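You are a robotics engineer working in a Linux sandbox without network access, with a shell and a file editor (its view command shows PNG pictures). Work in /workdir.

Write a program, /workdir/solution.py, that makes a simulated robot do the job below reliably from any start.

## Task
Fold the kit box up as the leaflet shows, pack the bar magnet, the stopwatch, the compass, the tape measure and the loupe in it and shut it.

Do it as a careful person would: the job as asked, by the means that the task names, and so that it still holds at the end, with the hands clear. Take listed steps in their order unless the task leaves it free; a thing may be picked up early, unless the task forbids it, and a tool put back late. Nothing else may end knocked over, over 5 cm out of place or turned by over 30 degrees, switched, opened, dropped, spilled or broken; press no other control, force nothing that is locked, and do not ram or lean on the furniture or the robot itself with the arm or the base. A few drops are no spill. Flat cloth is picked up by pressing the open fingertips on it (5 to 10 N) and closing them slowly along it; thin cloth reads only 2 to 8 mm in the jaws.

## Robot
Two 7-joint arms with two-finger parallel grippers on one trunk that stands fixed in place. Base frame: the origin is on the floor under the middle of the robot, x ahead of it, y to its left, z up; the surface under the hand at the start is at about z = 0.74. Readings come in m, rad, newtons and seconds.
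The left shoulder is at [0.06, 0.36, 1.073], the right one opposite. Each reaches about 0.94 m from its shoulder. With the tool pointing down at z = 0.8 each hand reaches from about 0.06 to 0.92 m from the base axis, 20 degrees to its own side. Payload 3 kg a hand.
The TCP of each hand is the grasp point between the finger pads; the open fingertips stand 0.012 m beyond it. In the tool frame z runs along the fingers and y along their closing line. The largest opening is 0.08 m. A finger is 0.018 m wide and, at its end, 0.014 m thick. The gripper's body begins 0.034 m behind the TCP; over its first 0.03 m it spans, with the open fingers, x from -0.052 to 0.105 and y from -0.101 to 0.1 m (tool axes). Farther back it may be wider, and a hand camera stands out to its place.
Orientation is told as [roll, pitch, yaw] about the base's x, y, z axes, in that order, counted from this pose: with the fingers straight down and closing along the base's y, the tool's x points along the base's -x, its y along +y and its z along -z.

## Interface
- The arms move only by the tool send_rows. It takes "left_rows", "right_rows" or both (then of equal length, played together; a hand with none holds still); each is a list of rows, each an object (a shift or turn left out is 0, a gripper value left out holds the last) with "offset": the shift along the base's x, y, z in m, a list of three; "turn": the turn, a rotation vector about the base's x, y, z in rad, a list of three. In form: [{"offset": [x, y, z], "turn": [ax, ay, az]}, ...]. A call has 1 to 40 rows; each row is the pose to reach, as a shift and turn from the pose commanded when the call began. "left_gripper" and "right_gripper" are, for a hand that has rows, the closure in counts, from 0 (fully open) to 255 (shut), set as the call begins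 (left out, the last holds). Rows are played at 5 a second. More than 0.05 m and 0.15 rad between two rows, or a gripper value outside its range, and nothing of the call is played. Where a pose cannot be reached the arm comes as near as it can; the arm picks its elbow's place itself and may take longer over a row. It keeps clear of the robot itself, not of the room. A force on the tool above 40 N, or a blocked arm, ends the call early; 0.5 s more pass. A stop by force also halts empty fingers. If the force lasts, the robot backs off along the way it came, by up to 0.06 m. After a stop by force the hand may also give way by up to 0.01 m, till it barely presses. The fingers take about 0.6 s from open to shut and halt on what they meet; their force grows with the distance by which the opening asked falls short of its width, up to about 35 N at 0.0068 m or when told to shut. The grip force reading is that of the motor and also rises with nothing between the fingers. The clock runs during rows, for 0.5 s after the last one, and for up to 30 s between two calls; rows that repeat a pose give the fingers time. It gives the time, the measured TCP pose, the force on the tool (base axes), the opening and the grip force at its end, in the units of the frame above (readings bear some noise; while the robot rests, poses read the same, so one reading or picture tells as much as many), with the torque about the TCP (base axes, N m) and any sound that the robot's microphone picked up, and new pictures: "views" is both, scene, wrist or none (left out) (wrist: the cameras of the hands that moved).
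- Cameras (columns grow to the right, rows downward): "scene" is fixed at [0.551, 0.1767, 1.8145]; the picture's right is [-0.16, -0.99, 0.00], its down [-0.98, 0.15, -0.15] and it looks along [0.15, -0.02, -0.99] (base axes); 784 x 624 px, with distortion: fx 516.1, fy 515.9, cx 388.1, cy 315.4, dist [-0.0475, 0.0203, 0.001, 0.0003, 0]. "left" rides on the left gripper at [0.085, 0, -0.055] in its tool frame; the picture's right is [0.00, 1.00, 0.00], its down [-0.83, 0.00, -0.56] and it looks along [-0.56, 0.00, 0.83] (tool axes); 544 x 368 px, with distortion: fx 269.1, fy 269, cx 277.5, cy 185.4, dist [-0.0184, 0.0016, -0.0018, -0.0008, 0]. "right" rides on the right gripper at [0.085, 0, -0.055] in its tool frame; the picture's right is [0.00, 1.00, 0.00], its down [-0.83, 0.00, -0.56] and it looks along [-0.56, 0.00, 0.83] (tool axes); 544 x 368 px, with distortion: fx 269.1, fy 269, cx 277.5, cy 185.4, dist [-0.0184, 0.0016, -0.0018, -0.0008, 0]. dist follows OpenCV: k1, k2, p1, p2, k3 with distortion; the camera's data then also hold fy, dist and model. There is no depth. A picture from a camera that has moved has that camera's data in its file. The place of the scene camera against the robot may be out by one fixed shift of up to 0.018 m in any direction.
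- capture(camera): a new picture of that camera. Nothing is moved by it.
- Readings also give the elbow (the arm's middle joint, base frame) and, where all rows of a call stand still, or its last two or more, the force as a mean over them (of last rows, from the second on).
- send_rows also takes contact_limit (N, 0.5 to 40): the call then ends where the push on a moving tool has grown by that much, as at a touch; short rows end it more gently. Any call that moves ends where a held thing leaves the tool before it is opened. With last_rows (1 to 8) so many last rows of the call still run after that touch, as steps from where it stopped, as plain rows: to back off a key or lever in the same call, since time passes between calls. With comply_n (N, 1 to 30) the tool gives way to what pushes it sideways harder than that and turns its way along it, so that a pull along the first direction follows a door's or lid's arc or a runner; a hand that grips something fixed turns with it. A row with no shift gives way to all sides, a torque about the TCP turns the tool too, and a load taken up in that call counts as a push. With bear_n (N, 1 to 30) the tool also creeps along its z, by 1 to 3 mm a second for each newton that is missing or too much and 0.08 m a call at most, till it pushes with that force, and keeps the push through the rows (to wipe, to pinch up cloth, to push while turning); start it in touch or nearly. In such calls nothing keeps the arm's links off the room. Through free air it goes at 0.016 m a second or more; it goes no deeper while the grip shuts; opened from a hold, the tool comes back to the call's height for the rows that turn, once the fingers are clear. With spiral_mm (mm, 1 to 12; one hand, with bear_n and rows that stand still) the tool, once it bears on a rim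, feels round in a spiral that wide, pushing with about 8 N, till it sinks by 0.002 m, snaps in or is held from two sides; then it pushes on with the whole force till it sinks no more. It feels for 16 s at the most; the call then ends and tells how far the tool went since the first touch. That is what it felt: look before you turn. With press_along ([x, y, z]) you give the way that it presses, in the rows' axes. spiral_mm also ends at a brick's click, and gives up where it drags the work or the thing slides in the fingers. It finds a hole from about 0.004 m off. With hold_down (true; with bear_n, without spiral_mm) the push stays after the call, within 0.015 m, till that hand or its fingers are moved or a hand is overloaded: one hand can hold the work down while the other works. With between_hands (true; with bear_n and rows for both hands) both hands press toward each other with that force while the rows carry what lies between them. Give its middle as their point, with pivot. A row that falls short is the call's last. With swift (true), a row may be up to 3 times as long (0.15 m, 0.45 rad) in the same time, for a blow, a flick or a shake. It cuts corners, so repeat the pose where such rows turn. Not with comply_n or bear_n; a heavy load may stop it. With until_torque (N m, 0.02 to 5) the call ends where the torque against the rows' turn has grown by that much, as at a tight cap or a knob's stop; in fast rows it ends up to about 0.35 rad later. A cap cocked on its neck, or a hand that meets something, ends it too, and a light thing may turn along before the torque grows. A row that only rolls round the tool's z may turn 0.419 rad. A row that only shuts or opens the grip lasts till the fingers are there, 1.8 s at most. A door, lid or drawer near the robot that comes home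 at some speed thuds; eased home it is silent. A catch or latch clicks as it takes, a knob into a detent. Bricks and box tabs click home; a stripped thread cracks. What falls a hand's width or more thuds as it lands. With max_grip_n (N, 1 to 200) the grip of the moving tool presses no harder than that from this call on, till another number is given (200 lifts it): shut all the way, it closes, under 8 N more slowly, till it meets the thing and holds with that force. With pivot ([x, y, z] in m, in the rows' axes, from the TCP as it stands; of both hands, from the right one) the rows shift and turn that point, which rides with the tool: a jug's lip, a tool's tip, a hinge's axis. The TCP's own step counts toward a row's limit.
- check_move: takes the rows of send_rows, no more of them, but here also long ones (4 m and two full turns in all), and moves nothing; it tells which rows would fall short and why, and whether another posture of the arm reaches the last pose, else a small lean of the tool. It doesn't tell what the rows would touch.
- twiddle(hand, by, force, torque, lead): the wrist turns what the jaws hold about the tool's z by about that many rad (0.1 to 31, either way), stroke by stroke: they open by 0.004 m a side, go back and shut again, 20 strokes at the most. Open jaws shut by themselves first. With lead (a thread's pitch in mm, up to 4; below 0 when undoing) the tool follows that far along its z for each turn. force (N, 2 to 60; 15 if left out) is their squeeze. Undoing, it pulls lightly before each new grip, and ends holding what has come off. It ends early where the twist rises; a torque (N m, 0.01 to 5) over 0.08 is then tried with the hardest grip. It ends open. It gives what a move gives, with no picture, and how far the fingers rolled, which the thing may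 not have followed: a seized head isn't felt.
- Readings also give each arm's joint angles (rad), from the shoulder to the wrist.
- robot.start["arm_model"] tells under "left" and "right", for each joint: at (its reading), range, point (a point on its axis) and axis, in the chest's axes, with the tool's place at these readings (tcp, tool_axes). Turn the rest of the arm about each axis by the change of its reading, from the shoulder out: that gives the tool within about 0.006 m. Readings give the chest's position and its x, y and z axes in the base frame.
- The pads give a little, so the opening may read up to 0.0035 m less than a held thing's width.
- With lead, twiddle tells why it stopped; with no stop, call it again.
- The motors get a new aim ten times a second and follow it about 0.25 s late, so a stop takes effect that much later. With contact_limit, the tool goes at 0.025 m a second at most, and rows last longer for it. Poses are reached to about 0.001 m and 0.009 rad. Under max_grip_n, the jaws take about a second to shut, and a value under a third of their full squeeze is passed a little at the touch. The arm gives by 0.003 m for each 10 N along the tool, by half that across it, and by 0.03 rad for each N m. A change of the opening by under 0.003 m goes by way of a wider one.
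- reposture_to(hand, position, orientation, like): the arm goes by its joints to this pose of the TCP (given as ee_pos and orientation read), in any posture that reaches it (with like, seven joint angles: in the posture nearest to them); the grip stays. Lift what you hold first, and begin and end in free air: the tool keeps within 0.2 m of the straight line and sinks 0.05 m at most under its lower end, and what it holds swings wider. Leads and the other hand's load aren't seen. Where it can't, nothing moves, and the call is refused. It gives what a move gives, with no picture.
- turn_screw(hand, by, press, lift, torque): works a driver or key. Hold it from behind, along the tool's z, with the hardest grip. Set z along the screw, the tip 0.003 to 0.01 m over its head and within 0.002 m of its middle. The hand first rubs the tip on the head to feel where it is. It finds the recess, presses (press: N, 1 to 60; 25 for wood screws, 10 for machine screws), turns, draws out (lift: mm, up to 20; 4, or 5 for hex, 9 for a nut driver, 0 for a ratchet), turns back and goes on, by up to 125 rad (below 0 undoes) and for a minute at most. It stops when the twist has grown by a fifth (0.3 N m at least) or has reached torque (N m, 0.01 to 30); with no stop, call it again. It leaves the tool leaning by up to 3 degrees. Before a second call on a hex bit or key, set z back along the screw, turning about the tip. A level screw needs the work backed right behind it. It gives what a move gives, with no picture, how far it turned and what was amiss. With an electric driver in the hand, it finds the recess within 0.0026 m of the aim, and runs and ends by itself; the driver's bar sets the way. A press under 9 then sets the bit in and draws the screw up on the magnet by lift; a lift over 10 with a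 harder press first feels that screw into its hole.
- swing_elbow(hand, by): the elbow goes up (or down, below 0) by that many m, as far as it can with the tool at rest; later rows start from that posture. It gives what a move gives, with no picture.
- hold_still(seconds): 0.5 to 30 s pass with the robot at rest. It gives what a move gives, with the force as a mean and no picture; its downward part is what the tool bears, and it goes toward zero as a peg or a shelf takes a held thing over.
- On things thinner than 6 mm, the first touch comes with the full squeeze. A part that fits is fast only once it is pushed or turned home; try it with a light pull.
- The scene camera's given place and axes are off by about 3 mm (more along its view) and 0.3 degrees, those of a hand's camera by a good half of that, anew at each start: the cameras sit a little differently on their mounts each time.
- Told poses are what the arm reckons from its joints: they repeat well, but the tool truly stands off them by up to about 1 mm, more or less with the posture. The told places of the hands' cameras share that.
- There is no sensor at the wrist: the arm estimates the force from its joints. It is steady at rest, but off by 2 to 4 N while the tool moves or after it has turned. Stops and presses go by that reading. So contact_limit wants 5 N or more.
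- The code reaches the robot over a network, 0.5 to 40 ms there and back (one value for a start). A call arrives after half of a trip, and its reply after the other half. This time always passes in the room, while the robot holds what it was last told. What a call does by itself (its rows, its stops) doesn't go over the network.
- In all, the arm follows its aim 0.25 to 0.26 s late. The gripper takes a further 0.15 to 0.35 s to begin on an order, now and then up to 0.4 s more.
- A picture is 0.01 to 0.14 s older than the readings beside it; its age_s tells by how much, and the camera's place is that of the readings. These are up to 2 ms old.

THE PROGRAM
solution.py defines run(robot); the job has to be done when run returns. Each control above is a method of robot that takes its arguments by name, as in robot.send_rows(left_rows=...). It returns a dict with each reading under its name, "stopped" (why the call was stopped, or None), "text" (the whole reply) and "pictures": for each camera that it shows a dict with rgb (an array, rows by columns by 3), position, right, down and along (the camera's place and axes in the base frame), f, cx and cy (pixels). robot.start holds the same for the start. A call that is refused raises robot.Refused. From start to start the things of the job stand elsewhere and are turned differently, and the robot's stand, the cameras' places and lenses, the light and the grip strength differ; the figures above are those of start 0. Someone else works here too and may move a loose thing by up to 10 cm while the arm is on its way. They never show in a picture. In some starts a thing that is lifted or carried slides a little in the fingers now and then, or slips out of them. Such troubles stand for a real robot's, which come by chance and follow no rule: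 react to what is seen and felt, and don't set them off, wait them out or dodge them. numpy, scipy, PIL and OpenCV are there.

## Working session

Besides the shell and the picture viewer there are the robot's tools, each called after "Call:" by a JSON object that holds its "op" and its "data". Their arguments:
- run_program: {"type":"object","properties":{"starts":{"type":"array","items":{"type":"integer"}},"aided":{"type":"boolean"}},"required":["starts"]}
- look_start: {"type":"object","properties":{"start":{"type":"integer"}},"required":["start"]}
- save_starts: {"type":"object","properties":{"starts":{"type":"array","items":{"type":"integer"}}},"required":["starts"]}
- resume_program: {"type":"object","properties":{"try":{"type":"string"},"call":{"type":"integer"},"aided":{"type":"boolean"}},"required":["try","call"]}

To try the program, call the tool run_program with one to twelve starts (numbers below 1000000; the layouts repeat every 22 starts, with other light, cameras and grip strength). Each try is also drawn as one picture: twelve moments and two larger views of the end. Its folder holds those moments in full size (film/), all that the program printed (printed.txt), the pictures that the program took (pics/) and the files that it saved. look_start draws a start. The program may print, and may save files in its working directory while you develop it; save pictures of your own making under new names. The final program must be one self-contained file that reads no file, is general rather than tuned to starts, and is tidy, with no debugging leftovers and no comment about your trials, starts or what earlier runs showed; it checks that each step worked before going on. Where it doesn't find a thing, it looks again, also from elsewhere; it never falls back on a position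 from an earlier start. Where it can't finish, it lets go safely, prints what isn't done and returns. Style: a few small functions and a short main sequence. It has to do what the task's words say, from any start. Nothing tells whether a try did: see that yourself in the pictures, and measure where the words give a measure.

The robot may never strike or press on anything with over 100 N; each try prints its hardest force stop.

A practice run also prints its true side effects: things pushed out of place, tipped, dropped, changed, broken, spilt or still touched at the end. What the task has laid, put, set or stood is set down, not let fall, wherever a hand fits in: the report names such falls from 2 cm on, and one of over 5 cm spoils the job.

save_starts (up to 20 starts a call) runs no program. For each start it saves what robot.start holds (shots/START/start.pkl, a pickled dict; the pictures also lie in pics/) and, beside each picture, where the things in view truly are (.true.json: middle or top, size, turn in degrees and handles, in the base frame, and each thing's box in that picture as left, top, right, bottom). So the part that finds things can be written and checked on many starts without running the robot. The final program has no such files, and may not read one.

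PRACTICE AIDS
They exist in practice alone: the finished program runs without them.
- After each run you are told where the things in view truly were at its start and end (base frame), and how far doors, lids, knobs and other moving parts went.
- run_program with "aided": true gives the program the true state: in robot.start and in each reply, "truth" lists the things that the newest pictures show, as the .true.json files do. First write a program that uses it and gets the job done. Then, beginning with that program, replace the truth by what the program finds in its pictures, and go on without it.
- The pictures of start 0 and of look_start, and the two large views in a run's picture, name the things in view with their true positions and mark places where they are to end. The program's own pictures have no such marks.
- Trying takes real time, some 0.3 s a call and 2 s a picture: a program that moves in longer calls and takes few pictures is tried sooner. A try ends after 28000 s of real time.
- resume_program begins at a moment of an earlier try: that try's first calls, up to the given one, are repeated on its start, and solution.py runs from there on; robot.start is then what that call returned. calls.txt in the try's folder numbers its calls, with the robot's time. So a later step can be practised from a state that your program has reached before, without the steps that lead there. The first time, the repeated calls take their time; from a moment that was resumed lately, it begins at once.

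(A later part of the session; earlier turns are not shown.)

View /workdir/tmp/m0.png

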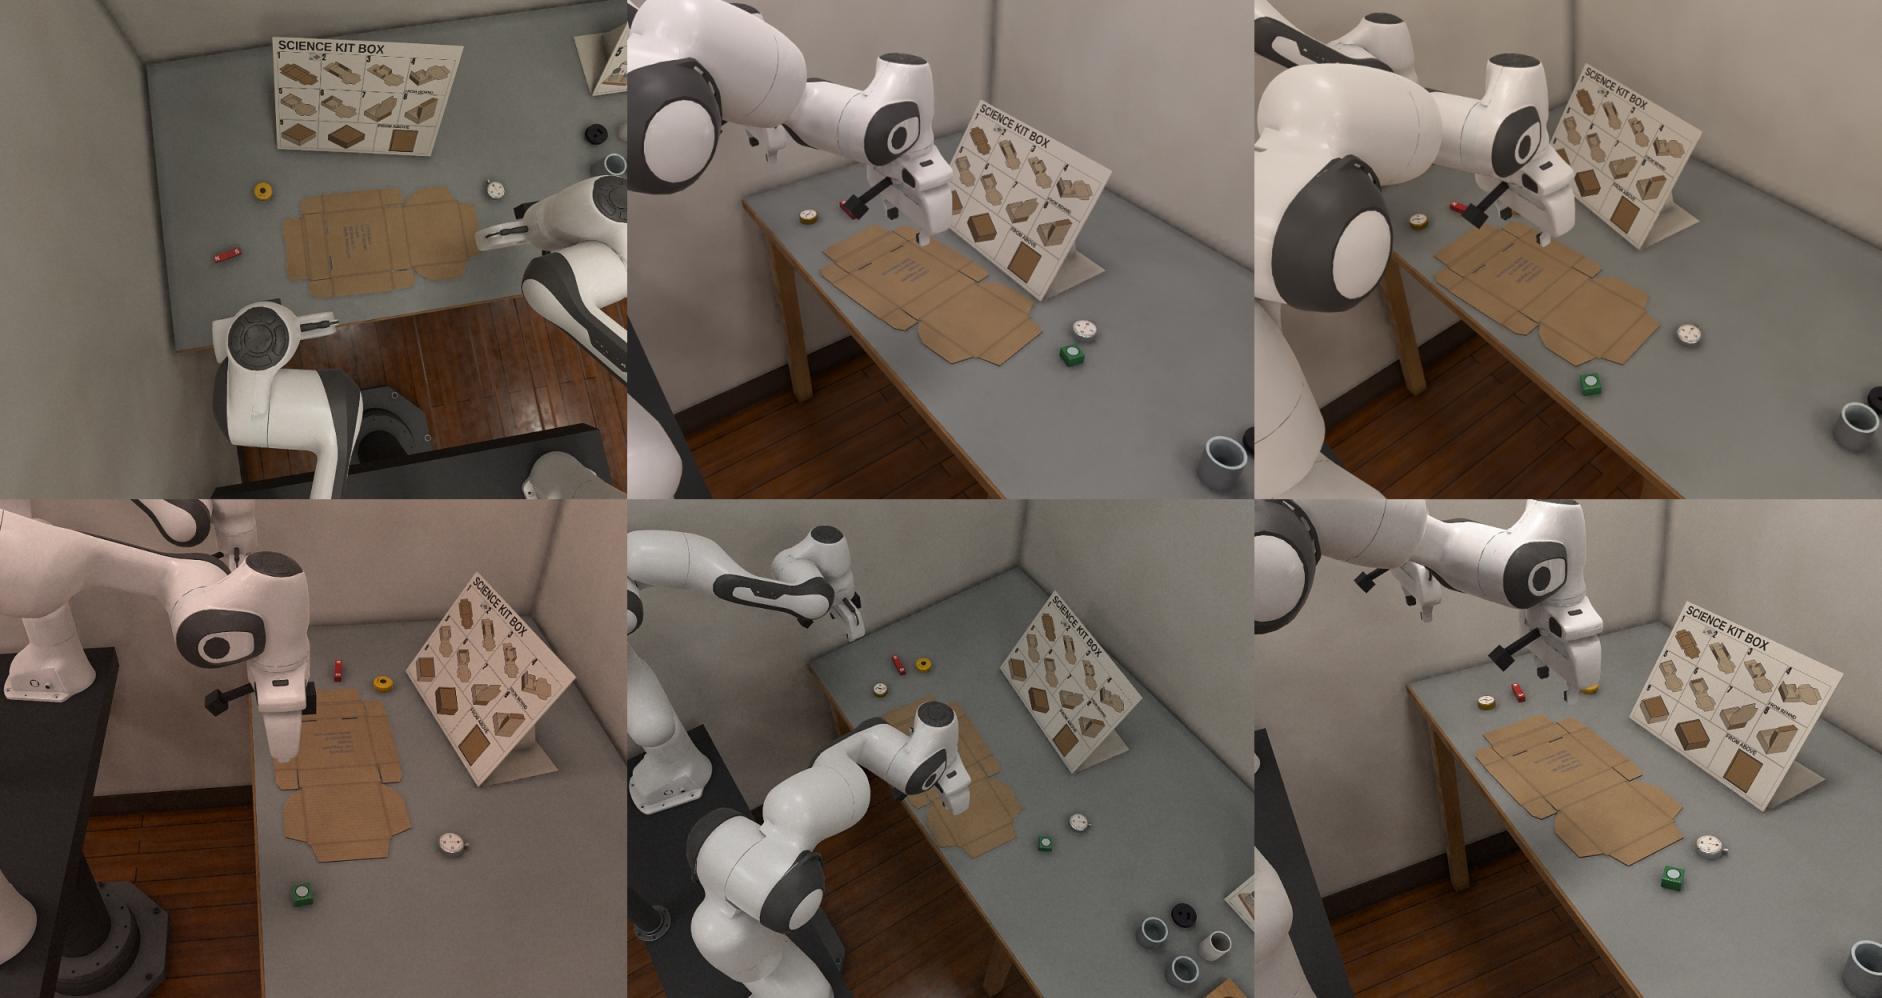

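```bash
cd /workdir; cat > lib.py <<'EOF'
import numpy as np, cv2
from scipy.spatial.transform import Rotation as Rot
R0 = np.diag([-1., 1., -1.])
def ori2R(o): return Rot.from_euler('xyz', o).as_matrix() @ R0
def R2ori(R): return Rot.from_matrix(R @ R0.T).as_euler('xyz')
def K(p): return np.array([[p['f'],0,p['cx']],[0,p['fy'],p['cy']],[0,0,1.]])
def camR(p): return np.array([p['right'],p['down'],p['along']],float)
def project(p, P):
    P=np.asarray(P,float); sh=P.shape[:-1]
    c=(P.reshape(-1,3)-np.asarray(p['position']))@camR(p).T
    z=np.maximum(c[:,2],1e-3)
    x=c[:,0]/z;y=c[:,1]/z
    k1,k2,p1,p2,k3=p['dist']
    r2=x*x+y*y; g=1+k1*r2+k2*r2*r2+k3*r2**3
    xd=x*g+2*p1*x*y+p2*(r2+2*x*x); yd=y*g+p1*(r2+2*y*y)+2*p2*x*y
    uv=np.stack([p['f']*xd+p['cx'],p['fy']*yd+p['cy']],-1)
    uv[(c[:,2]<=1e-3)|(r2>4)]=-1e4
    return uv.reshape(*sh,2)
def rays(p, uv):
    uv=np.asarray(uv,float).reshape(-1,1,2)
    n=cv2.undistortPoints(uv,K(p),np.asarray(p['dist'],float)).reshape(-1,2)
    return np.c_[n,np.ones(len(n))]@camR(p)
def on_plane(p, uv, z):
    d=rays(p,uv); o=np.asarray(p['position'])
    return o+d*((z-o[2])/d[:,2])[:,None]
def load(path):
    import json
    p=json.load(open(path.replace('.png','.json'))); p['rgb']=cv2.imread(path)[:,:,::-1].copy(); return p
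EOF
python3 -c "
from lib import *
import pickle
st=pickle.load(open('shots/0/start.pkl','rb')); p=st['pictures']['scene']
print(on_plane(p,[(347,185),(537,195)],0.745))
for z in (0.9,0.95,1.0): print(on_plane(p,[(341,47),(579,58)],z))
print(on_plane(p,[(221,438),(650,371),(184,80)],0.74))
for s,c in ((1,[(1040-627,300)]),(2,[(1640-1254,248)]),(3,[(478,785-499),(406,678-499)]),(4,[(1073-627,772-499),(1000-627,667-499)]),(5,[(1765-1254,809-499),(1630-1254,717-499)])):
    p=pickle.load(open(f'shots/{s}/start.pkl','rb'))['pictures']['scene']
    print(s,on_plane(p,np.array(c)/0.8,0.745))
"

```

```text
[[ 1.01282217  0.19481778  0.745     ]
 [ 0.92596199 -0.21258287  0.745     ]]
[[ 1.23485913  0.16289016  0.9       ]
 [ 1.13986665 -0.29836738  0.9       ]]
[[ 1.19746934  0.16364521  0.95      ]
 [ 1.10767056 -0.27239322  0.95      ]]
[[ 1.16007956  0.16440025  1.        ]
 [ 1.07547446 -0.24641906  1.        ]]
[[ 0.51677603  0.52830256  0.74      ]
 [ 0.51213018 -0.37250963  0.74      ]
 [ 1.33042585  0.52992873  0.74      ]]
1 [[ 0.85768072 -0.20459006  0.745     ]]
2 [[ 0.94255689 -0.08232292  0.745     ]]
3 [[ 0.98779321 -0.11512957  0.745     ]
 [ 0.91289915  0.25950951  0.745     ]]
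4 [[ 0.97039962 -0.19110502  0.745     ]
 [ 1.02514333  0.2290453   0.745     ]]
5 [[ 0.98005649 -0.29926842  0.745     ]
 [ 0.94124438  0.11426431  0.745     ]]
```

```bash
cd /workdir; cat > mot.py <<'EOF'
import numpy as np, cv2
from scipy.spatial.transform import Rotation as Rot
R0 = np.diag([-1., 1., -1.])
def ori2R(o): return Rot.from_euler('xyz', o).as_matrix() @ R0
def R2ori(R): return Rot.from_matrix(R @ R0.T).as_euler('xyz')
class Rig:
    def __init__(s, robot):
        s.r=robot; s.last=robot.start
        s.cmd={h:(np.array(s.last[h+'_ee_pos'],float),ori2R(s.last[h+'_orientation'])) for h in ('left','right')}
    def go(s,h,p,R,step=0.04,astep=0.13,**kw):
        p0,Ra=s.cmd[h]; p=np.array(p,float)
        rv=Rot.from_matrix(R@Ra.T).as_rotvec()
        n=max(1,int(np.ceil(max(np.linalg.norm(p-p0)/step,np.linalg.norm(rv)/astep))))
        rows=[{'offset':list((p-p0)*(i+1)/n),'turn':list(rv*(i+1)/n)} for i in range(n)]
        o=s.r.send_rows(**{h+'_rows':rows},**kw); s.last=o
        s.cmd[h]=(p,R)
        if o['stopped']:
            print('STOP',o['stopped']); s.cmd[h]=(np.array(o[h+'_ee_pos']),ori2R(o[h+'_orientation']))
        return o
EOF
cat mot.py > solution.py; cat >> solution.py <<'EOF'
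def run(robot):
    g=Rig(robot)
    a=np.array([1.013,0.195,0.745]); b=np.array([0.926,-0.213,0.745]); top=np.array([1.16,0.164,1.0])
    u=b-a; v=top-a; n=np.cross(u,v); n/=np.linalg.norm(n)
    print(n)
    if n[2]<0: n=-n
    R=ori2R([0,np.radians(-26),np.radians(-12)])
    g.go('left',[0.5,0.4,1.06],R0)
    cam=np.array([0.085,0,-0.055])
    for fv in (0.62,0.25):
        for fu in (0.75,0.25):
            c=a+u*fu+v*fv+n*0.16
            o=g.go('right',c-R@cam,R,views='wrist')
    print(o['text'])
    g.go('right',[0.7,0,0.95],R)
    R=ori2R([0,np.radians(30),0])
    for y in (0.14,-0.03,-0.2):
        c=np.array([0.72,y,0.74+0.24])
        o=g.go('right',c-R@cam,R,views='wrist')
    print(o['text'])
EOF
```

```text
(no output)
```

Call:
{"op": "run_program", "data": {"starts": [0], "aided": true}}

```text
start 0: the program ran to its end; ended at 18 s after 9 calls; force stops 0; side effects: none; picture: runs/003_start0/film.png
truly, at the start (base frame, m): kit box middle [0.732, 0.029, 0.741], turned 177.0 degrees; bar magnet middle [0.75, 0.37, 0.748], turned -79.0 degrees; kit box inside top [0.732, 0.027, 0.743], turned 177.0 degrees; stopwatch middle [0.815, -0.362, 0.748], turned -69.0 degrees; compass middle [0.585, 0.304, 0.748], turned -109.0 degrees; tape measure middle [0.905, 0.254, 0.749], turned -109.0 degrees; loupe middle [0.684, -0.37, 0.751], turned -77.0 degrees; kit box right lid wing middle [0.62, -0.179, 0.741], turned to 0.0 degrees (shut 90.0, open 0.0); kit box lid flap middle [0.717, -0.278, 0.741], turned to 0.0 degrees (shut 90.0, open 0.0); kit box lid middle [0.722, -0.18, 0.741], turned to 0.0 degrees (shut 90.0, open 0.0); kit box right back ear middle [0.615, -0.073, 0.741], turned to 0.0 degrees (shut 90.0, open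 0.0); kit box left lid wing middle [0.824, -0.188, 0.741], turned to 0.0 degrees (shut 90.0, open 0.0); kit box back wall middle [0.727, -0.078, 0.741], turned to -0.0 degrees (shut 90.0, open 0.0); kit box right front ear middle [0.625, 0.142, 0.741], turned to -0.0 degrees (shut 90.0, open 0.0); kit box left back ear middle [0.839, -0.083, 0.741], turned to 0.0 degrees (shut 90.0, open 0.0); kit box inner wall middle [0.74, 0.193, 0.741], turned to -0.0 degrees (shut 90.0, open 0.0)
truly, at the end (base frame, m): kit box middle [0.732, 0.029, 0.741], turned 177.0 degrees; bar magnet middle [0.75, 0.37, 0.748], turned -79.0 degrees; kit box inside top [0.732, 0.027, 0.743], turned 177.0 degrees; stopwatch middle [0.815, -0.362, 0.748], turned -69.0 degrees; compass middle [0.585, 0.304, 0.748], turned -109.0 degrees; tape measure middle [0.905, 0.254, 0.749], turned -109.0 degrees; loupe middle [0.684, -0.37, 0.751], turned -77.0 degrees; kit box lid flap middle [0.717, -0.278, 0.741], turned to 0.0 degrees (shut 90.0, open 0.0); kit box right lid wing middle [0.62, -0.179, 0.741], turned to 0.0 degrees (shut 90.0, open 0.0); kit box lid middle [0.722, -0.18, 0.741], turned to 0.0 degrees (shut 90.0, open 0.0); kit box left lid wing middle [0.824, -0.188, 0.741], turned to 0.0 degrees (shut 90.0, open 0.0); kit box right back ear middle [0.615, -0.073, 0.741], turned to 0.0 degrees (shut 90.0, open 0.0); kit box back wall middle [0.727, -0.078, 0.741], turned to -0.0 degrees (shut 90.0, open 0.0); small black disc middle [0.925, -0.685, 0.75], turned -55.0 degrees; kit box right front ear middle [0.625, 0.142, 0.741], turned to -0.0 degrees (shut 90.0, open 0.0); kit box inner wall middle [0.74, 0.193, 0.741], turned to -0.0 degrees (shut 90.0, open 0.0)
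truly, parts that move: kit box right lid wing turns from 90 (shut) to 0 (open) degrees: 0 at the start, 0 to 0 on the way, 0 at the end; kit box lid flap turns from 90 (shut) to 0 (open) degrees: 0 at the start, 0 to 0 on the way, 0 at the end; kit box lid turns from 90 (shut) to 0 (open) degrees: 0 at the start, 0 to 0 on the way, 0 at the end; kit box right back ear turns from 90 (shut) to 0 (open) degrees: 0 at the start, 0 to 0 on the way, 0 at the end; kit box left lid wing turns from 90 (shut) to 0 (open) degrees: 0 at the start, 0 to 0 on the way, 0 at the end; kit box back wall turns from 90 (shut) to 0 (open) degrees: -0 at the start, -0 to -0 on the way, -0 at the end; kit box right front ear turns from 90 (shut) to 0 (open) degrees: -0 at the start, -0 to -0 on the way, -0 at the end; kit box left back ear turns from 90 (shut) to 0 (open) degrees: 0 at the start, 0 to 0 on the way, 0 at the end
[-0.842646    0.17968187  0.50760431]
time: 10.1
left_ee_pos: [0.4999, 0.3996, 1.0593]
left_orientation: [0.002, -0.002, 0.0]
left_wrist_force: [-1.0, 0.5, 0.3]
left_moment: [-0.25, 0.12, 0.07]
left_finger_gap: 0.0799
left_gripper_force: 0.2
left_joint angles: [-0.014, -0.307, -0.072, 2.433, -0.026, 1.012, -0.068]
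left_elbow: [0.043, 0.366, 1.3989]
right_ee_pos: [0.8397, -0.1473, 0.8904]
right_orientation: [-0.007, -0.321, -0.145]
right_wrist_force: [-1.3, 1.9, -1.0]
right_moment: [-0.2, 0.01, -0.08]
right_finger_gap: 0.0799
right_gripper_force: 0.1
right_joint angles: [0.391, 0.906, -0.152, 1.253, -0.042, 0.703, 0.489]
right_elbow: [0.341, -0.2582, 1.2038]
right joints allow a turn about the tool's z of: [1.92, -4.538]
chest position: [0.0, 0.0001, 1.073]
chest axes: [[1.0, 0.0, 0.0], [0.0, 1.0, 0.0], [0.0, 0.0, 1.0]]
time: 18.1
left_ee_pos: [0.5001, 0.3999, 1.0597]
left_orientation: [0.002, -0.002, 0.0]
left_wrist_force: [-1.1, -0.3, 0.2]
left_moment: [-0.2, -0.04, -0.08]
left_finger_gap: 0.0799
left_gripper_force: 0.0
left_joint angles: [-0.016, -0.307, -0.072, 2.431, -0.026, 1.014, -0.068]
left_elbow: [0.043, 0.366, 1.3989]
right_ee_pos: [0.6147, -0.4393, 0.9036]
right_orientation: [0.062, 0.655, 0.075]
right_wrist_force: [-1.2, -0.6, -1.7]
right_moment: [0.12, -0.11, -0.19]
right_finger_gap: 0.0799
right_gripper_force: 0.1
right_joint angles: [0.147, 0.672, -0.335, 1.545, 0.105, 1.611, -0.276]
right_elbow: [0.319, -0.349, 1.272]
right joints allow a turn about the tool's z of: [2.793, -3.665]
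chest position: [0.0, 0.0004, 1.073]
chest axes: [[1.0, -0.0001, 0.0], [0.0001, 1.0, -0.0003], [0.0, 0.0003, 1.0]]
```

```bash
cd /workdir; ls -R runs/003_start0 | head -60; cut -c1-400 runs/003_start0/calls.txt; python3 -c "
import cv2,glob,numpy as np
f=sorted(glob.glob('runs/003_start0/pics/*right.png')); print(f)
ims=[cv2.imread(x)[::-1,::-1] for x in f[-7:-3]]
m=np.vstack([np.hstack([ims[1],ims[0]]),np.hstack([ims[3],ims[2]])])
cv2.imwrite('tmp/a.png',cv2.resize(m,None,fx=1.6,fy=1.6,interpolation=cv2.INTER_CUBIC))
"
```

```text
runs/003_start0:
calls.txt
film
film.png
pics
printed.txt
solution.py

runs/003_start0/film:
00_0s.png
01_0s.png
02_8s.png
03_8s.png
04_8s.png
05_13s.png
06_13s.png
07_18s.png
08_18s.png
09_18s.png
10_18s.png
11_18s.png

runs/003_start0/pics:
000_left.json
000_left.png
000_right.json
000_right.png
000_scene.json
000_scene.png
002_right.json
002_right.png
003_right.json
003_right.png
004_right.json
004_right.png
006_right.json
006_right.png
009_right.json
009_right.png
010_right.json
010_right.png
011_right.json
011_right.png
1 1.6 s send_rows
2 4.1 s send_rows
3 4.8 s send_rows
4 7.6 s send_rows
5 10.1 s send_rows
6 13.0 s send_rows
7 15.1 s send_rows
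8 16.6 s send_rows
9 18.1 s send_rows
['runs/003_start0/pics/000_right.png', 'runs/003_start0/pics/002_right.png', 'runs/003_start0/pics/003_right.png', 'runs/003_start0/pics/004_right.png', 'runs/003_start0/pics/006_right.png', 'runs/003_start0/pics/009_right.png', 'runs/003_start0/pics/010_right.png', 'runs/003_start0/pics/011_right.png']
```

View /workdir/tmp/a.png

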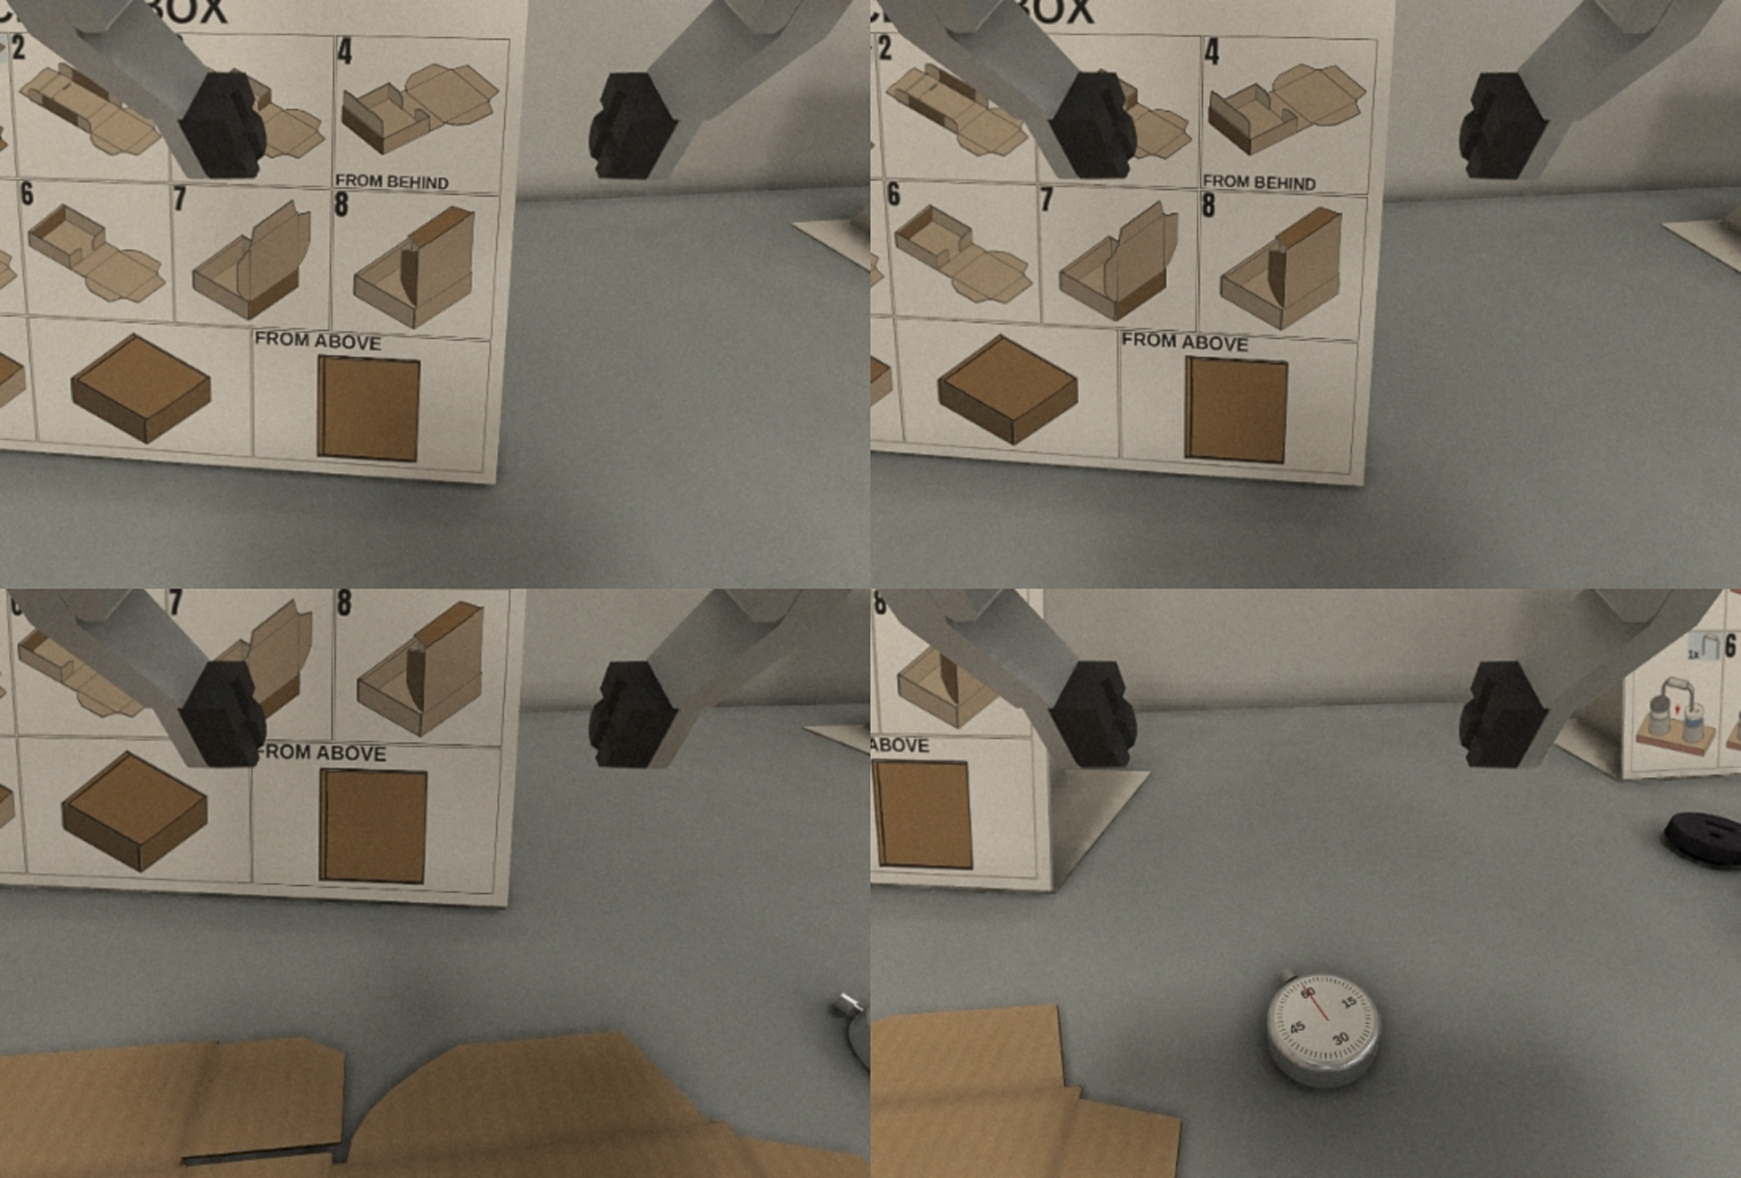

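```bash
cd /workdir; cat mot.py > solution.py; cat >> solution.py <<'EOF'
def extra(o):
    keys=('time','left_','right_','chest')
    return [l for l in o['text'].split('\n') if not l.startswith(keys)]
def run(robot):
    g=Rig(robot)
    cam=np.array([0.085,0,-0.055])
    R=ori2R([0,np.radians(-38),np.radians(-12)])
    g.go('right',[0.5,-0.4,1.06],R0)
    for c in ([0.83,0.14,0.97],[0.82,0.04,0.97],[0.83,0.10,0.90]):
        o=g.go('left',c-R@cam,R,views='wrist'); print(o['left_ee_pos'],c-R@cam,extra(o))
    g.go('left',[0.7,0.15,0.95],R)
    R=ori2R([0,np.radians(30),0])
    for y in (0.16,0.02):
        c=np.array([0.71,y,0.74+0.22])
        o=g.go('left',c-R@cam,R,views='wrist'); print(o['left_ee_pos'],c-R@cam,extra(o))
    g.go('left',[0.5,0.4,1.06],R0)
    for y in (-0.2,-0.05):
        c=np.array([0.70,y,0.74+0.22])
        o=g.go('right',c-R@cam,R,views='wrist'); print(o['right_ee_pos'],c-R@cam,extra(o))
    o=g.go('right',[1.1,-0.2,1.0],R0); print(o['text']); print([k for k in o])
    print(robot.check_move(right_rows=[{'offset':[0.3,0,0]}]))
EOF
```

```text
(no output)
```

Call:
{"op": "run_program", "data": {"starts": [0]}}

```text
start 0: the program ran to its end; ended at 20 s after 12 calls; force stops 1, the hardest at 40 N; side effects: none; picture: runs/004_start0/film.png
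truly, at the start (base frame, m): kit box middle [0.732, 0.029, 0.741], turned 177.0 degrees; bar magnet middle [0.75, 0.37, 0.748], turned -79.0 degrees; kit box inside top [0.732, 0.027, 0.743], turned 177.0 degrees; stopwatch middle [0.815, -0.362, 0.748], turned -69.0 degrees; compass middle [0.585, 0.304, 0.748], turned -109.0 degrees; tape measure middle [0.905, 0.254, 0.749], turned -109.0 degrees; loupe middle [0.684, -0.37, 0.751], turned -77.0 degrees; kit box right lid wing middle [0.62, -0.179, 0.741], turned to 0.0 degrees (shut 90.0, open 0.0); kit box lid flap middle [0.717, -0.278, 0.741], turned to 0.0 degrees (shut 90.0, open 0.0); kit box lid middle [0.722, -0.18, 0.741], turned to 0.0 degrees (shut 90.0, open 0.0); kit box right back ear middle [0.615, -0.073, 0.741], turned to 0.0 degrees (shut 90.0, open 0.0); kit box left lid wing middle [0.824, -0.188, 0.741], turned to 0.0 degrees (shut 90.0, open 0.0); kit box back wall middle [0.727, -0.078, 0.741], turned to -0.0 degrees (shut 90.0, open 0.0); kit box right front ear middle [0.625, 0.142, 0.741], turned to -0.0 degrees (shut 90.0, open 0.0); kit box left back ear middle [0.839, -0.083, 0.741], turned to 0.0 degrees (shut 90.0, open 0.0); kit box inner wall middle [0.74, 0.193, 0.741], turned to -0.0 degrees (shut 90.0, open 0.0)
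truly, at the end (base frame, m): kit box middle [0.732, 0.029, 0.741], turned 177.0 degrees; bar magnet middle [0.75, 0.37, 0.748], turned -79.0 degrees; kit box inside top [0.732, 0.027, 0.743], turned 177.0 degrees; stopwatch middle [0.815, -0.362, 0.748], turned -69.0 degrees; compass middle [0.585, 0.304, 0.748], turned -109.0 degrees; tape measure middle [0.905, 0.254, 0.749], turned -109.0 degrees; loupe middle [0.684, -0.37, 0.751], turned -77.0 degrees; kit box lid middle [0.722, -0.18, 0.741], turned to 0.0 degrees (shut 90.0, open 0.0); kit box left lid wing middle [0.824, -0.188, 0.741], turned to 0.0 degrees (shut 90.0, open 0.0); kit box lid flap middle [0.717, -0.278, 0.741], turned to 0.0 degrees (shut 90.0, open 0.0); kit box back wall middle [0.727, -0.078, 0.741], turned to -0.0 degrees (shut 90.0, open 0.0); kit box right lid wing middle [0.62, -0.179, 0.741], turned to 0.0 degrees (shut 90.0, open 0.0); kit box left back ear middle [0.839, -0.083, 0.741], turned to 0.0 degrees (shut 90.0, open 0.0); kit box right back ear middle [0.615, -0.073, 0.741], turned to 0.0 degrees (shut 90.0, open 0.0); kit box left side middle [0.844, 0.023, 0.741], turned to 0.0 degrees (shut 90.0, open 0.0); kit box right side middle [0.62, 0.034, 0.741], turned to 0.0 degrees (shut 90.0, open 0.0)
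truly, parts that move: kit box right lid wing turns from 90 (shut) to 0 (open) degrees: 0 at the start, 0 to 0 on the way, 0 at the end; kit box lid flap turns from 90 (shut) to 0 (open) degrees: 0 at the start, 0 to 0 on the way, 0 at the end; kit box lid turns from 90 (shut) to 0 (open) degrees: 0 at the start, 0 to 0 on the way, 0 at the end; kit box right back ear turns from 90 (shut) to 0 (open) degrees: 0 at the start, 0 to 0 on the way, 0 at the end; kit box left lid wing turns from 90 (shut) to 0 (open) degrees: 0 at the start, 0 to 0 on the way, 0 at the end; kit box back wall turns from 90 (shut) to 0 (open) degrees: -0 at the start, -0 to -0 on the way, -0 at the end; kit box right front ear turns from 90 (shut) to 0 (open) degrees: -0 at the start, -0 to -0 on the way, -0 at the end; kit box left back ear turns from 90 (shut) to 0 (open) degrees: 0 at the start, 0 to 0 on the way, 0 at the end
d its limit at 40 N (the readings are from after the stop); the commanded pose is now the measured one
[0.7401, -0.2048, 0.874] [ 0.74611216 -0.2         0.8698686 ] ['right hand out of reach, approached as far as the arm can: row 10 (row 10: the arm is stretched; short by 0.01 m and 0.017 rad)', "right joints allow a turn about the tool's z of: [1.92, -3.84]", 'stops so far: 1, the hardest at 40 N']
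[0.7368, -0.1934, 0.8743] [ 0.74611216 -0.05        0.8698686 ] ['right hand out of reach, approached as far as the arm can: row 1 (row 1: the arm is stretched; short by 0.026 m and 0.0 rad)', "right joints allow a turn about the tool's z of: [1.92, -4.014]", 'stops so far: 1, the hardest at 40 N']
time: 20.1
left_ee_pos: [0.5646, 0.4491, 1.0135]
left_orientation: [-0.01, 0.049, -0.031]
left_wrist_force: [-0.6, -0.2, 0.3]
left_moment: [-0.24, 0.1, 0.08]
left_finger_gap: 0.0799
left_gripper_force: 0.0
left_joint angles: [-0.18, -0.012, 0.005, 2.229, 0.0, 0.974, -0.208]
left_elbow: [0.1368, 0.374, 1.39]
right_ee_pos: [0.7378, -0.1938, 0.875]
right_orientation: [0.004, 0.51, -0.002]
right_wrist_force: [-1.6, -0.3, -0.7]
right_moment: [-0.03, -0.13, -0.19]
right_finger_gap: 0.0799
right_gripper_force: 0.0
right_joint angles: [0.18, 1.262, 0.087, 0.504, 0.033, 1.873, 0.232]
right_elbow: [0.3791, -0.2949, 1.091]
right hand out of reach, approached as far as the arm can: row 1 (row 1: the arm is stretched; short by 0.036 m and 0.052 rad)
right joints allow a turn about the tool's z of: [1.92, -4.014]
chest position: [-0.0001, 0.0001, 1.073]
chest axes: [[1.0, 0.0, 0.0001], [0.0, 1.0, 0.0], [-0.0001, 0.0, 1.0]]
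stops so far: 1, the hardest at 40 N
['stopped', 'text', 'time', 'left_ee_pos', 'left_orientation', 'left_wrist_force', 'left_moment', 'left_finger_gap', 'left_gripper_force', 'left_joint angles', 'left_elbow', 'right_ee_pos', 'right_orientation', 'right_wrist_force', 'right_moment', 'right_finger_gap', 'right_gripper_force', 'right_joint angles', 'right_elbow', 'right hand out of reach, approached as far as the arm can', "right joints allow a turn about the tool's z of", 'chest position', 'chest axes', 'stops so far', 'pictures']
{'stopped': None, 'text': 'right hand would fall short: row 1 (row 1: the arm is stretched; short by 0.3 m and 0.0 rad; no clear posture reaches the last pose from here)', 'right hand would fall short': 'row 1 (row 1: the arm is stretched; short by 0.3 m and 0.0 rad; no clear posture reaches the last pose from here)', 'pictures': {}}
```

```bash
cd /workdir; head -12 runs/004_start0/printed.txt | cut -c1-500; ls runs/004_start0/pics/*.png; python3 -c "
import cv2,glob,numpy as np
f=sorted(glob.glob('runs/004_start0/pics/*left.png'))[1:]; print(f)
ims=[cv2.imread(x)[::-1,::-1] for x in f]
m=np.vstack([np.hstack([ims[0],ims[1]]),np.hstack([ims[2],ims[3]])])
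cv2.imwrite('tmp/a.png',cv2.resize(m,None,fx=1.6,fy=1.6,interpolation=cv2.INTER_CUBIC))
"
```

```text
[0.9285, 0.1184, 0.9783] [0.92863865 0.11903371 0.97899063] ["left joints allow a turn about the tool's z of: [4.014, -2.094]"]
[0.9204, 0.0483, 0.9784] [0.91863865 0.01903371 0.97899063] ['left hand out of reach, approached as far as the arm can: row 3 (row 3: the arm is stretched; short by 0.03 m and 0.0 rad)', "left joints allow a turn about the tool's z of: [3.84, -1.92]"]
[0.9306, 0.1084, 0.9094] [0.92863865 0.07903371 0.90899063] ["left joints allow a turn about the tool's z of: [4.014, -2.094]"]
[0.7535, 0.1886, 0.8759] [0.75611216 0.16       0.8698686 ] ['left hand out of reach, approached as far as the arm can: row 10 (row 10: the arm is stretched; short by 0.007 m and 0.087 rad)', "left joints allow a turn about the tool's z of: [3.84, -1.92]"]
[0.7508, 0.1781, 0.8753] [0.75611216 0.02       0.8698686 ] ['left hand out of reach, approached as far as the arm can: row 1 (row 1: the arm is stretched; short by 0.024 m and 0.0 rad)', "left joints allow a turn about the tool's z of: [4.014, -1.92]"]
STOP stopped in row 11 (left hand): the force on the tool passed its limit at 40 N (the readings are from after the stop); the commanded pose is now the measured one
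[0.7401, -0.2048, 0.874] [ 0.74611216 -0.2         0.8698686 ] ['right hand out of reach, approached as far as the arm can: row 10 (row 10: the arm is stretched; short by 0.01 m and 0.017 rad)', "right joints allow a turn about the tool's z of: [1.92, -3.84]", 'stops so far: 1, the hardest at 40 N']
[0.7368, -0.1934, 0.8743] [ 0.74611216 -0.05        0.8698686 ] ['right hand out of reach, approached as far as the arm can: row 1 (row 1: the arm is stretched; short by 0.026 m and 0.0 rad)', "right joints allow a turn about the tool's z of: [1.92, -4.014]", 'stops so far: 1, the hardest at 40 N']
time: 20.1
left_ee_pos: [0.5646, 0.4491, 1.0135]
left_orientation: [-0.01, 0.049, -0.031]
left_wrist_force: [-0.6, -0.2, 0.3]
runs/004_start0/pics/000_left.png
runs/004_start0/pics/000_right.png
runs/004_start0/pics/000_scene.png
runs/004_start0/pics/002_left.png
runs/004_start0/pics/003_left.png
runs/004_start0/pics/005_left.png
runs/004_start0/pics/007_left.png
runs/004_start0/pics/009_left.png
runs/004_start0/pics/011_right.png
runs/004_start0/pics/013_right.png
['runs/004_start0/pics/002_left.png', 'runs/004_start0/pics/003_left.png', 'runs/004_start0/pics/005_left.png', 'runs/004_start0/pics/007_left.png', 'runs/004_start0/pics/009_left.png']
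```

View /workdir/tmp/a.png

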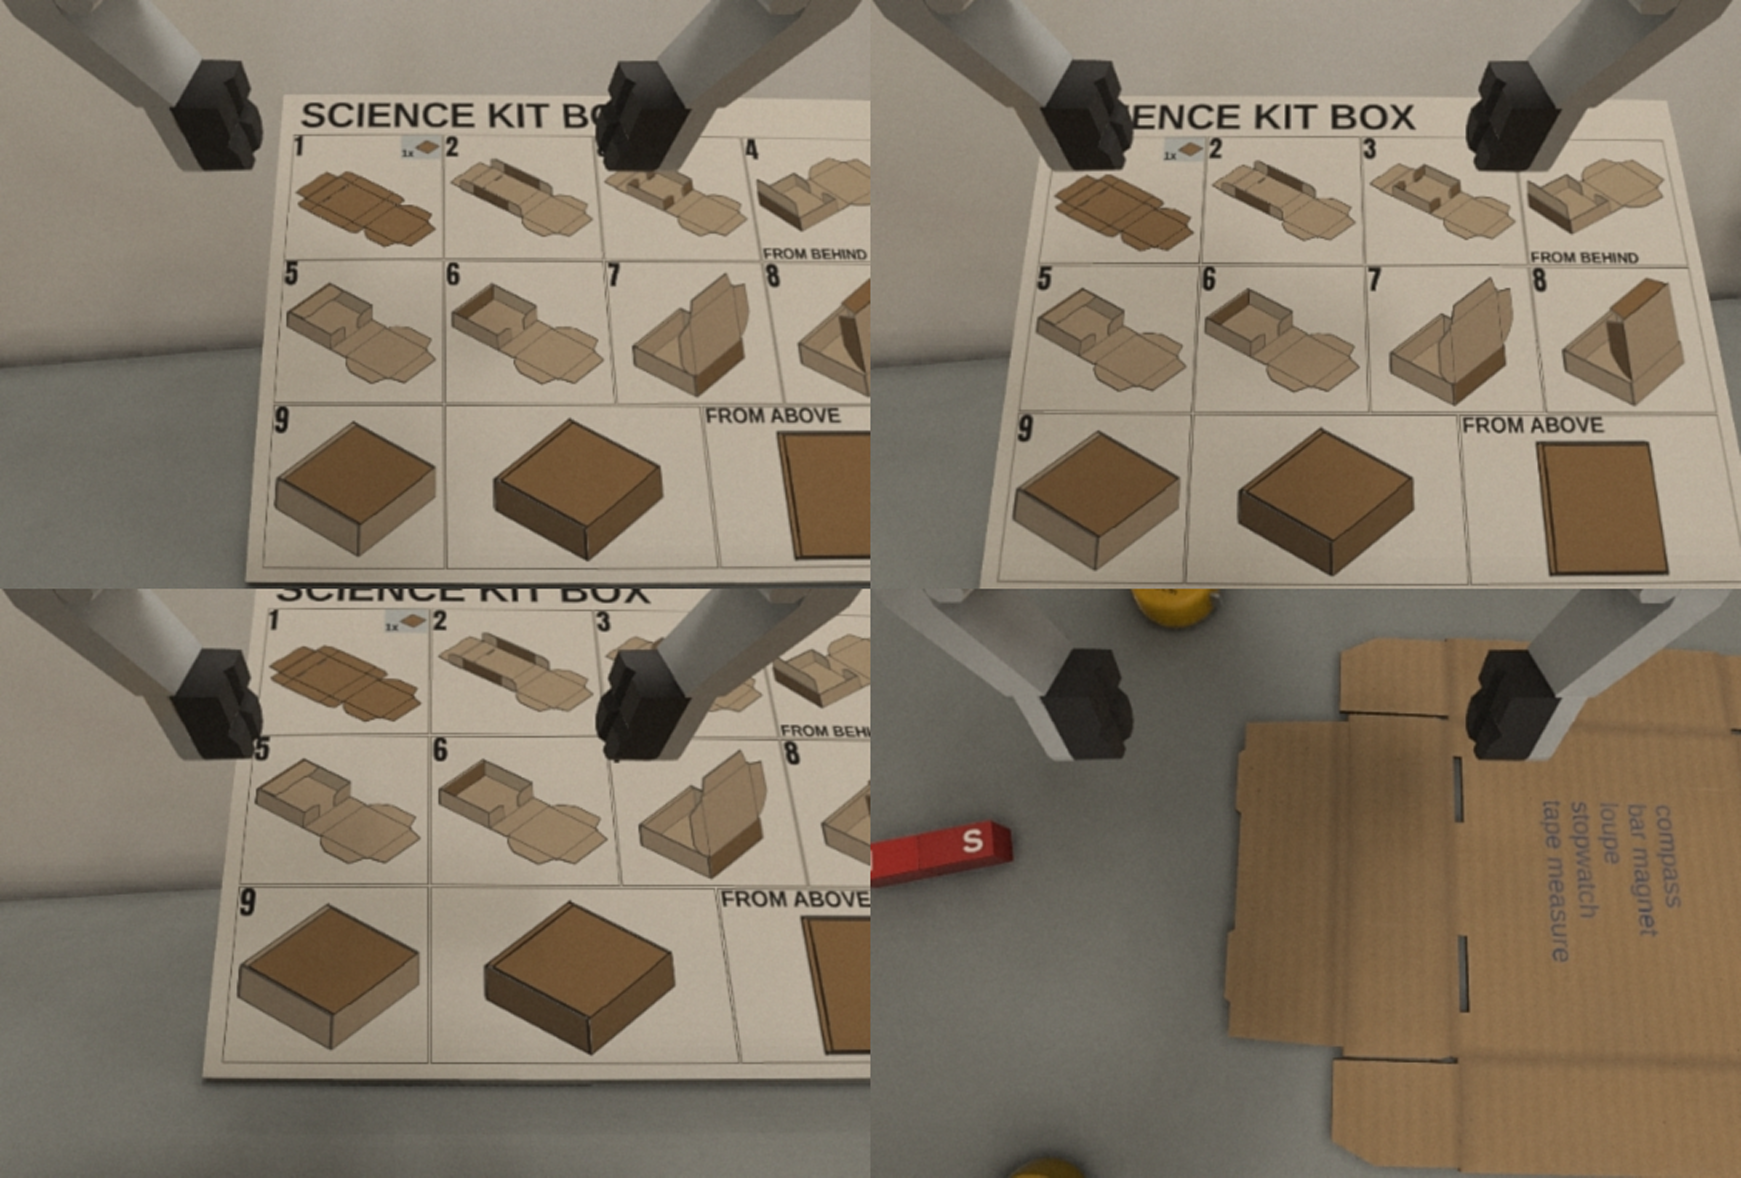

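```bash
cd /workdir; cat > tmp/ortho.py <<'EOF'
import sys; sys.path.insert(0,'/workdir')
from lib import *
def ortho(p,c,yaw,X=(-0.16,0.16),Y=(-0.35,0.21),res=0.00033,z=0.743):
    # picture: right = -Y, down = -X
    ys=np.arange(Y[1],Y[0],-res); xs=np.arange(X[1],X[0],-res)
    YY,XX=np.meshgrid(ys,xs)
    cs,sn=np.cos(yaw),np.sin(yaw)
    P=np.stack([c[0]+cs*XX-sn*YY,c[1]+sn*XX+cs*YY,np.full_like(XX,z)],-1)
    uv=project(p,P).astype(np.float32)
    return cv2.remap(p['rgb'],uv[...,0],uv[...,1],cv2.INTER_CUBIC)
def grid(im,X=(-0.16,0.16),Y=(-0.35,0.21),res=0.00033):
    for y in np.arange(-0.34,0.21,0.02):
        c=int((Y[1]-y)/res); cv2.line(im,(c,0),(c,12),(255,255,0),1); cv2.putText(im,str(int(round(y*1000))),(c-14,26),0,0.4,(255,255,0),1)
    for x in np.arange(-0.14,0.16,0.02):
        r=int((X[1]-x)/res); cv2.line(im,(0,r),(12,r),(255,255,0),1); cv2.putText(im,str(int(round(x*1000))),(14,r+4),0,0.4,(255,255,0),1)
    for y in np.arange(-0.34,0.21,0.02):
        for x in np.arange(-0.14,0.16,0.02):
            cv2.circle(im,(int((Y[1]-y)/res),int((X[1]-x)/res)),1,(0,255,255),-1)
    return im
if __name__=='__main__':
    c=(0.732,0.029); yaw=np.radians(-2.75)
    a=ortho(load('runs/004_start0/pics/009_left.png'),c,yaw)
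    b=ortho(load('runs/004_start0/pics/011_right.png'),c,yaw)
    k=int((0.21+0.035)/0.00033)
    a[:,k:]=b[:,k:]
    cv2.imwrite('tmp/a.png',grid(a)[:,:,::-1])
EOF
python3 tmp/ortho.py
```

```text
(no output)
```

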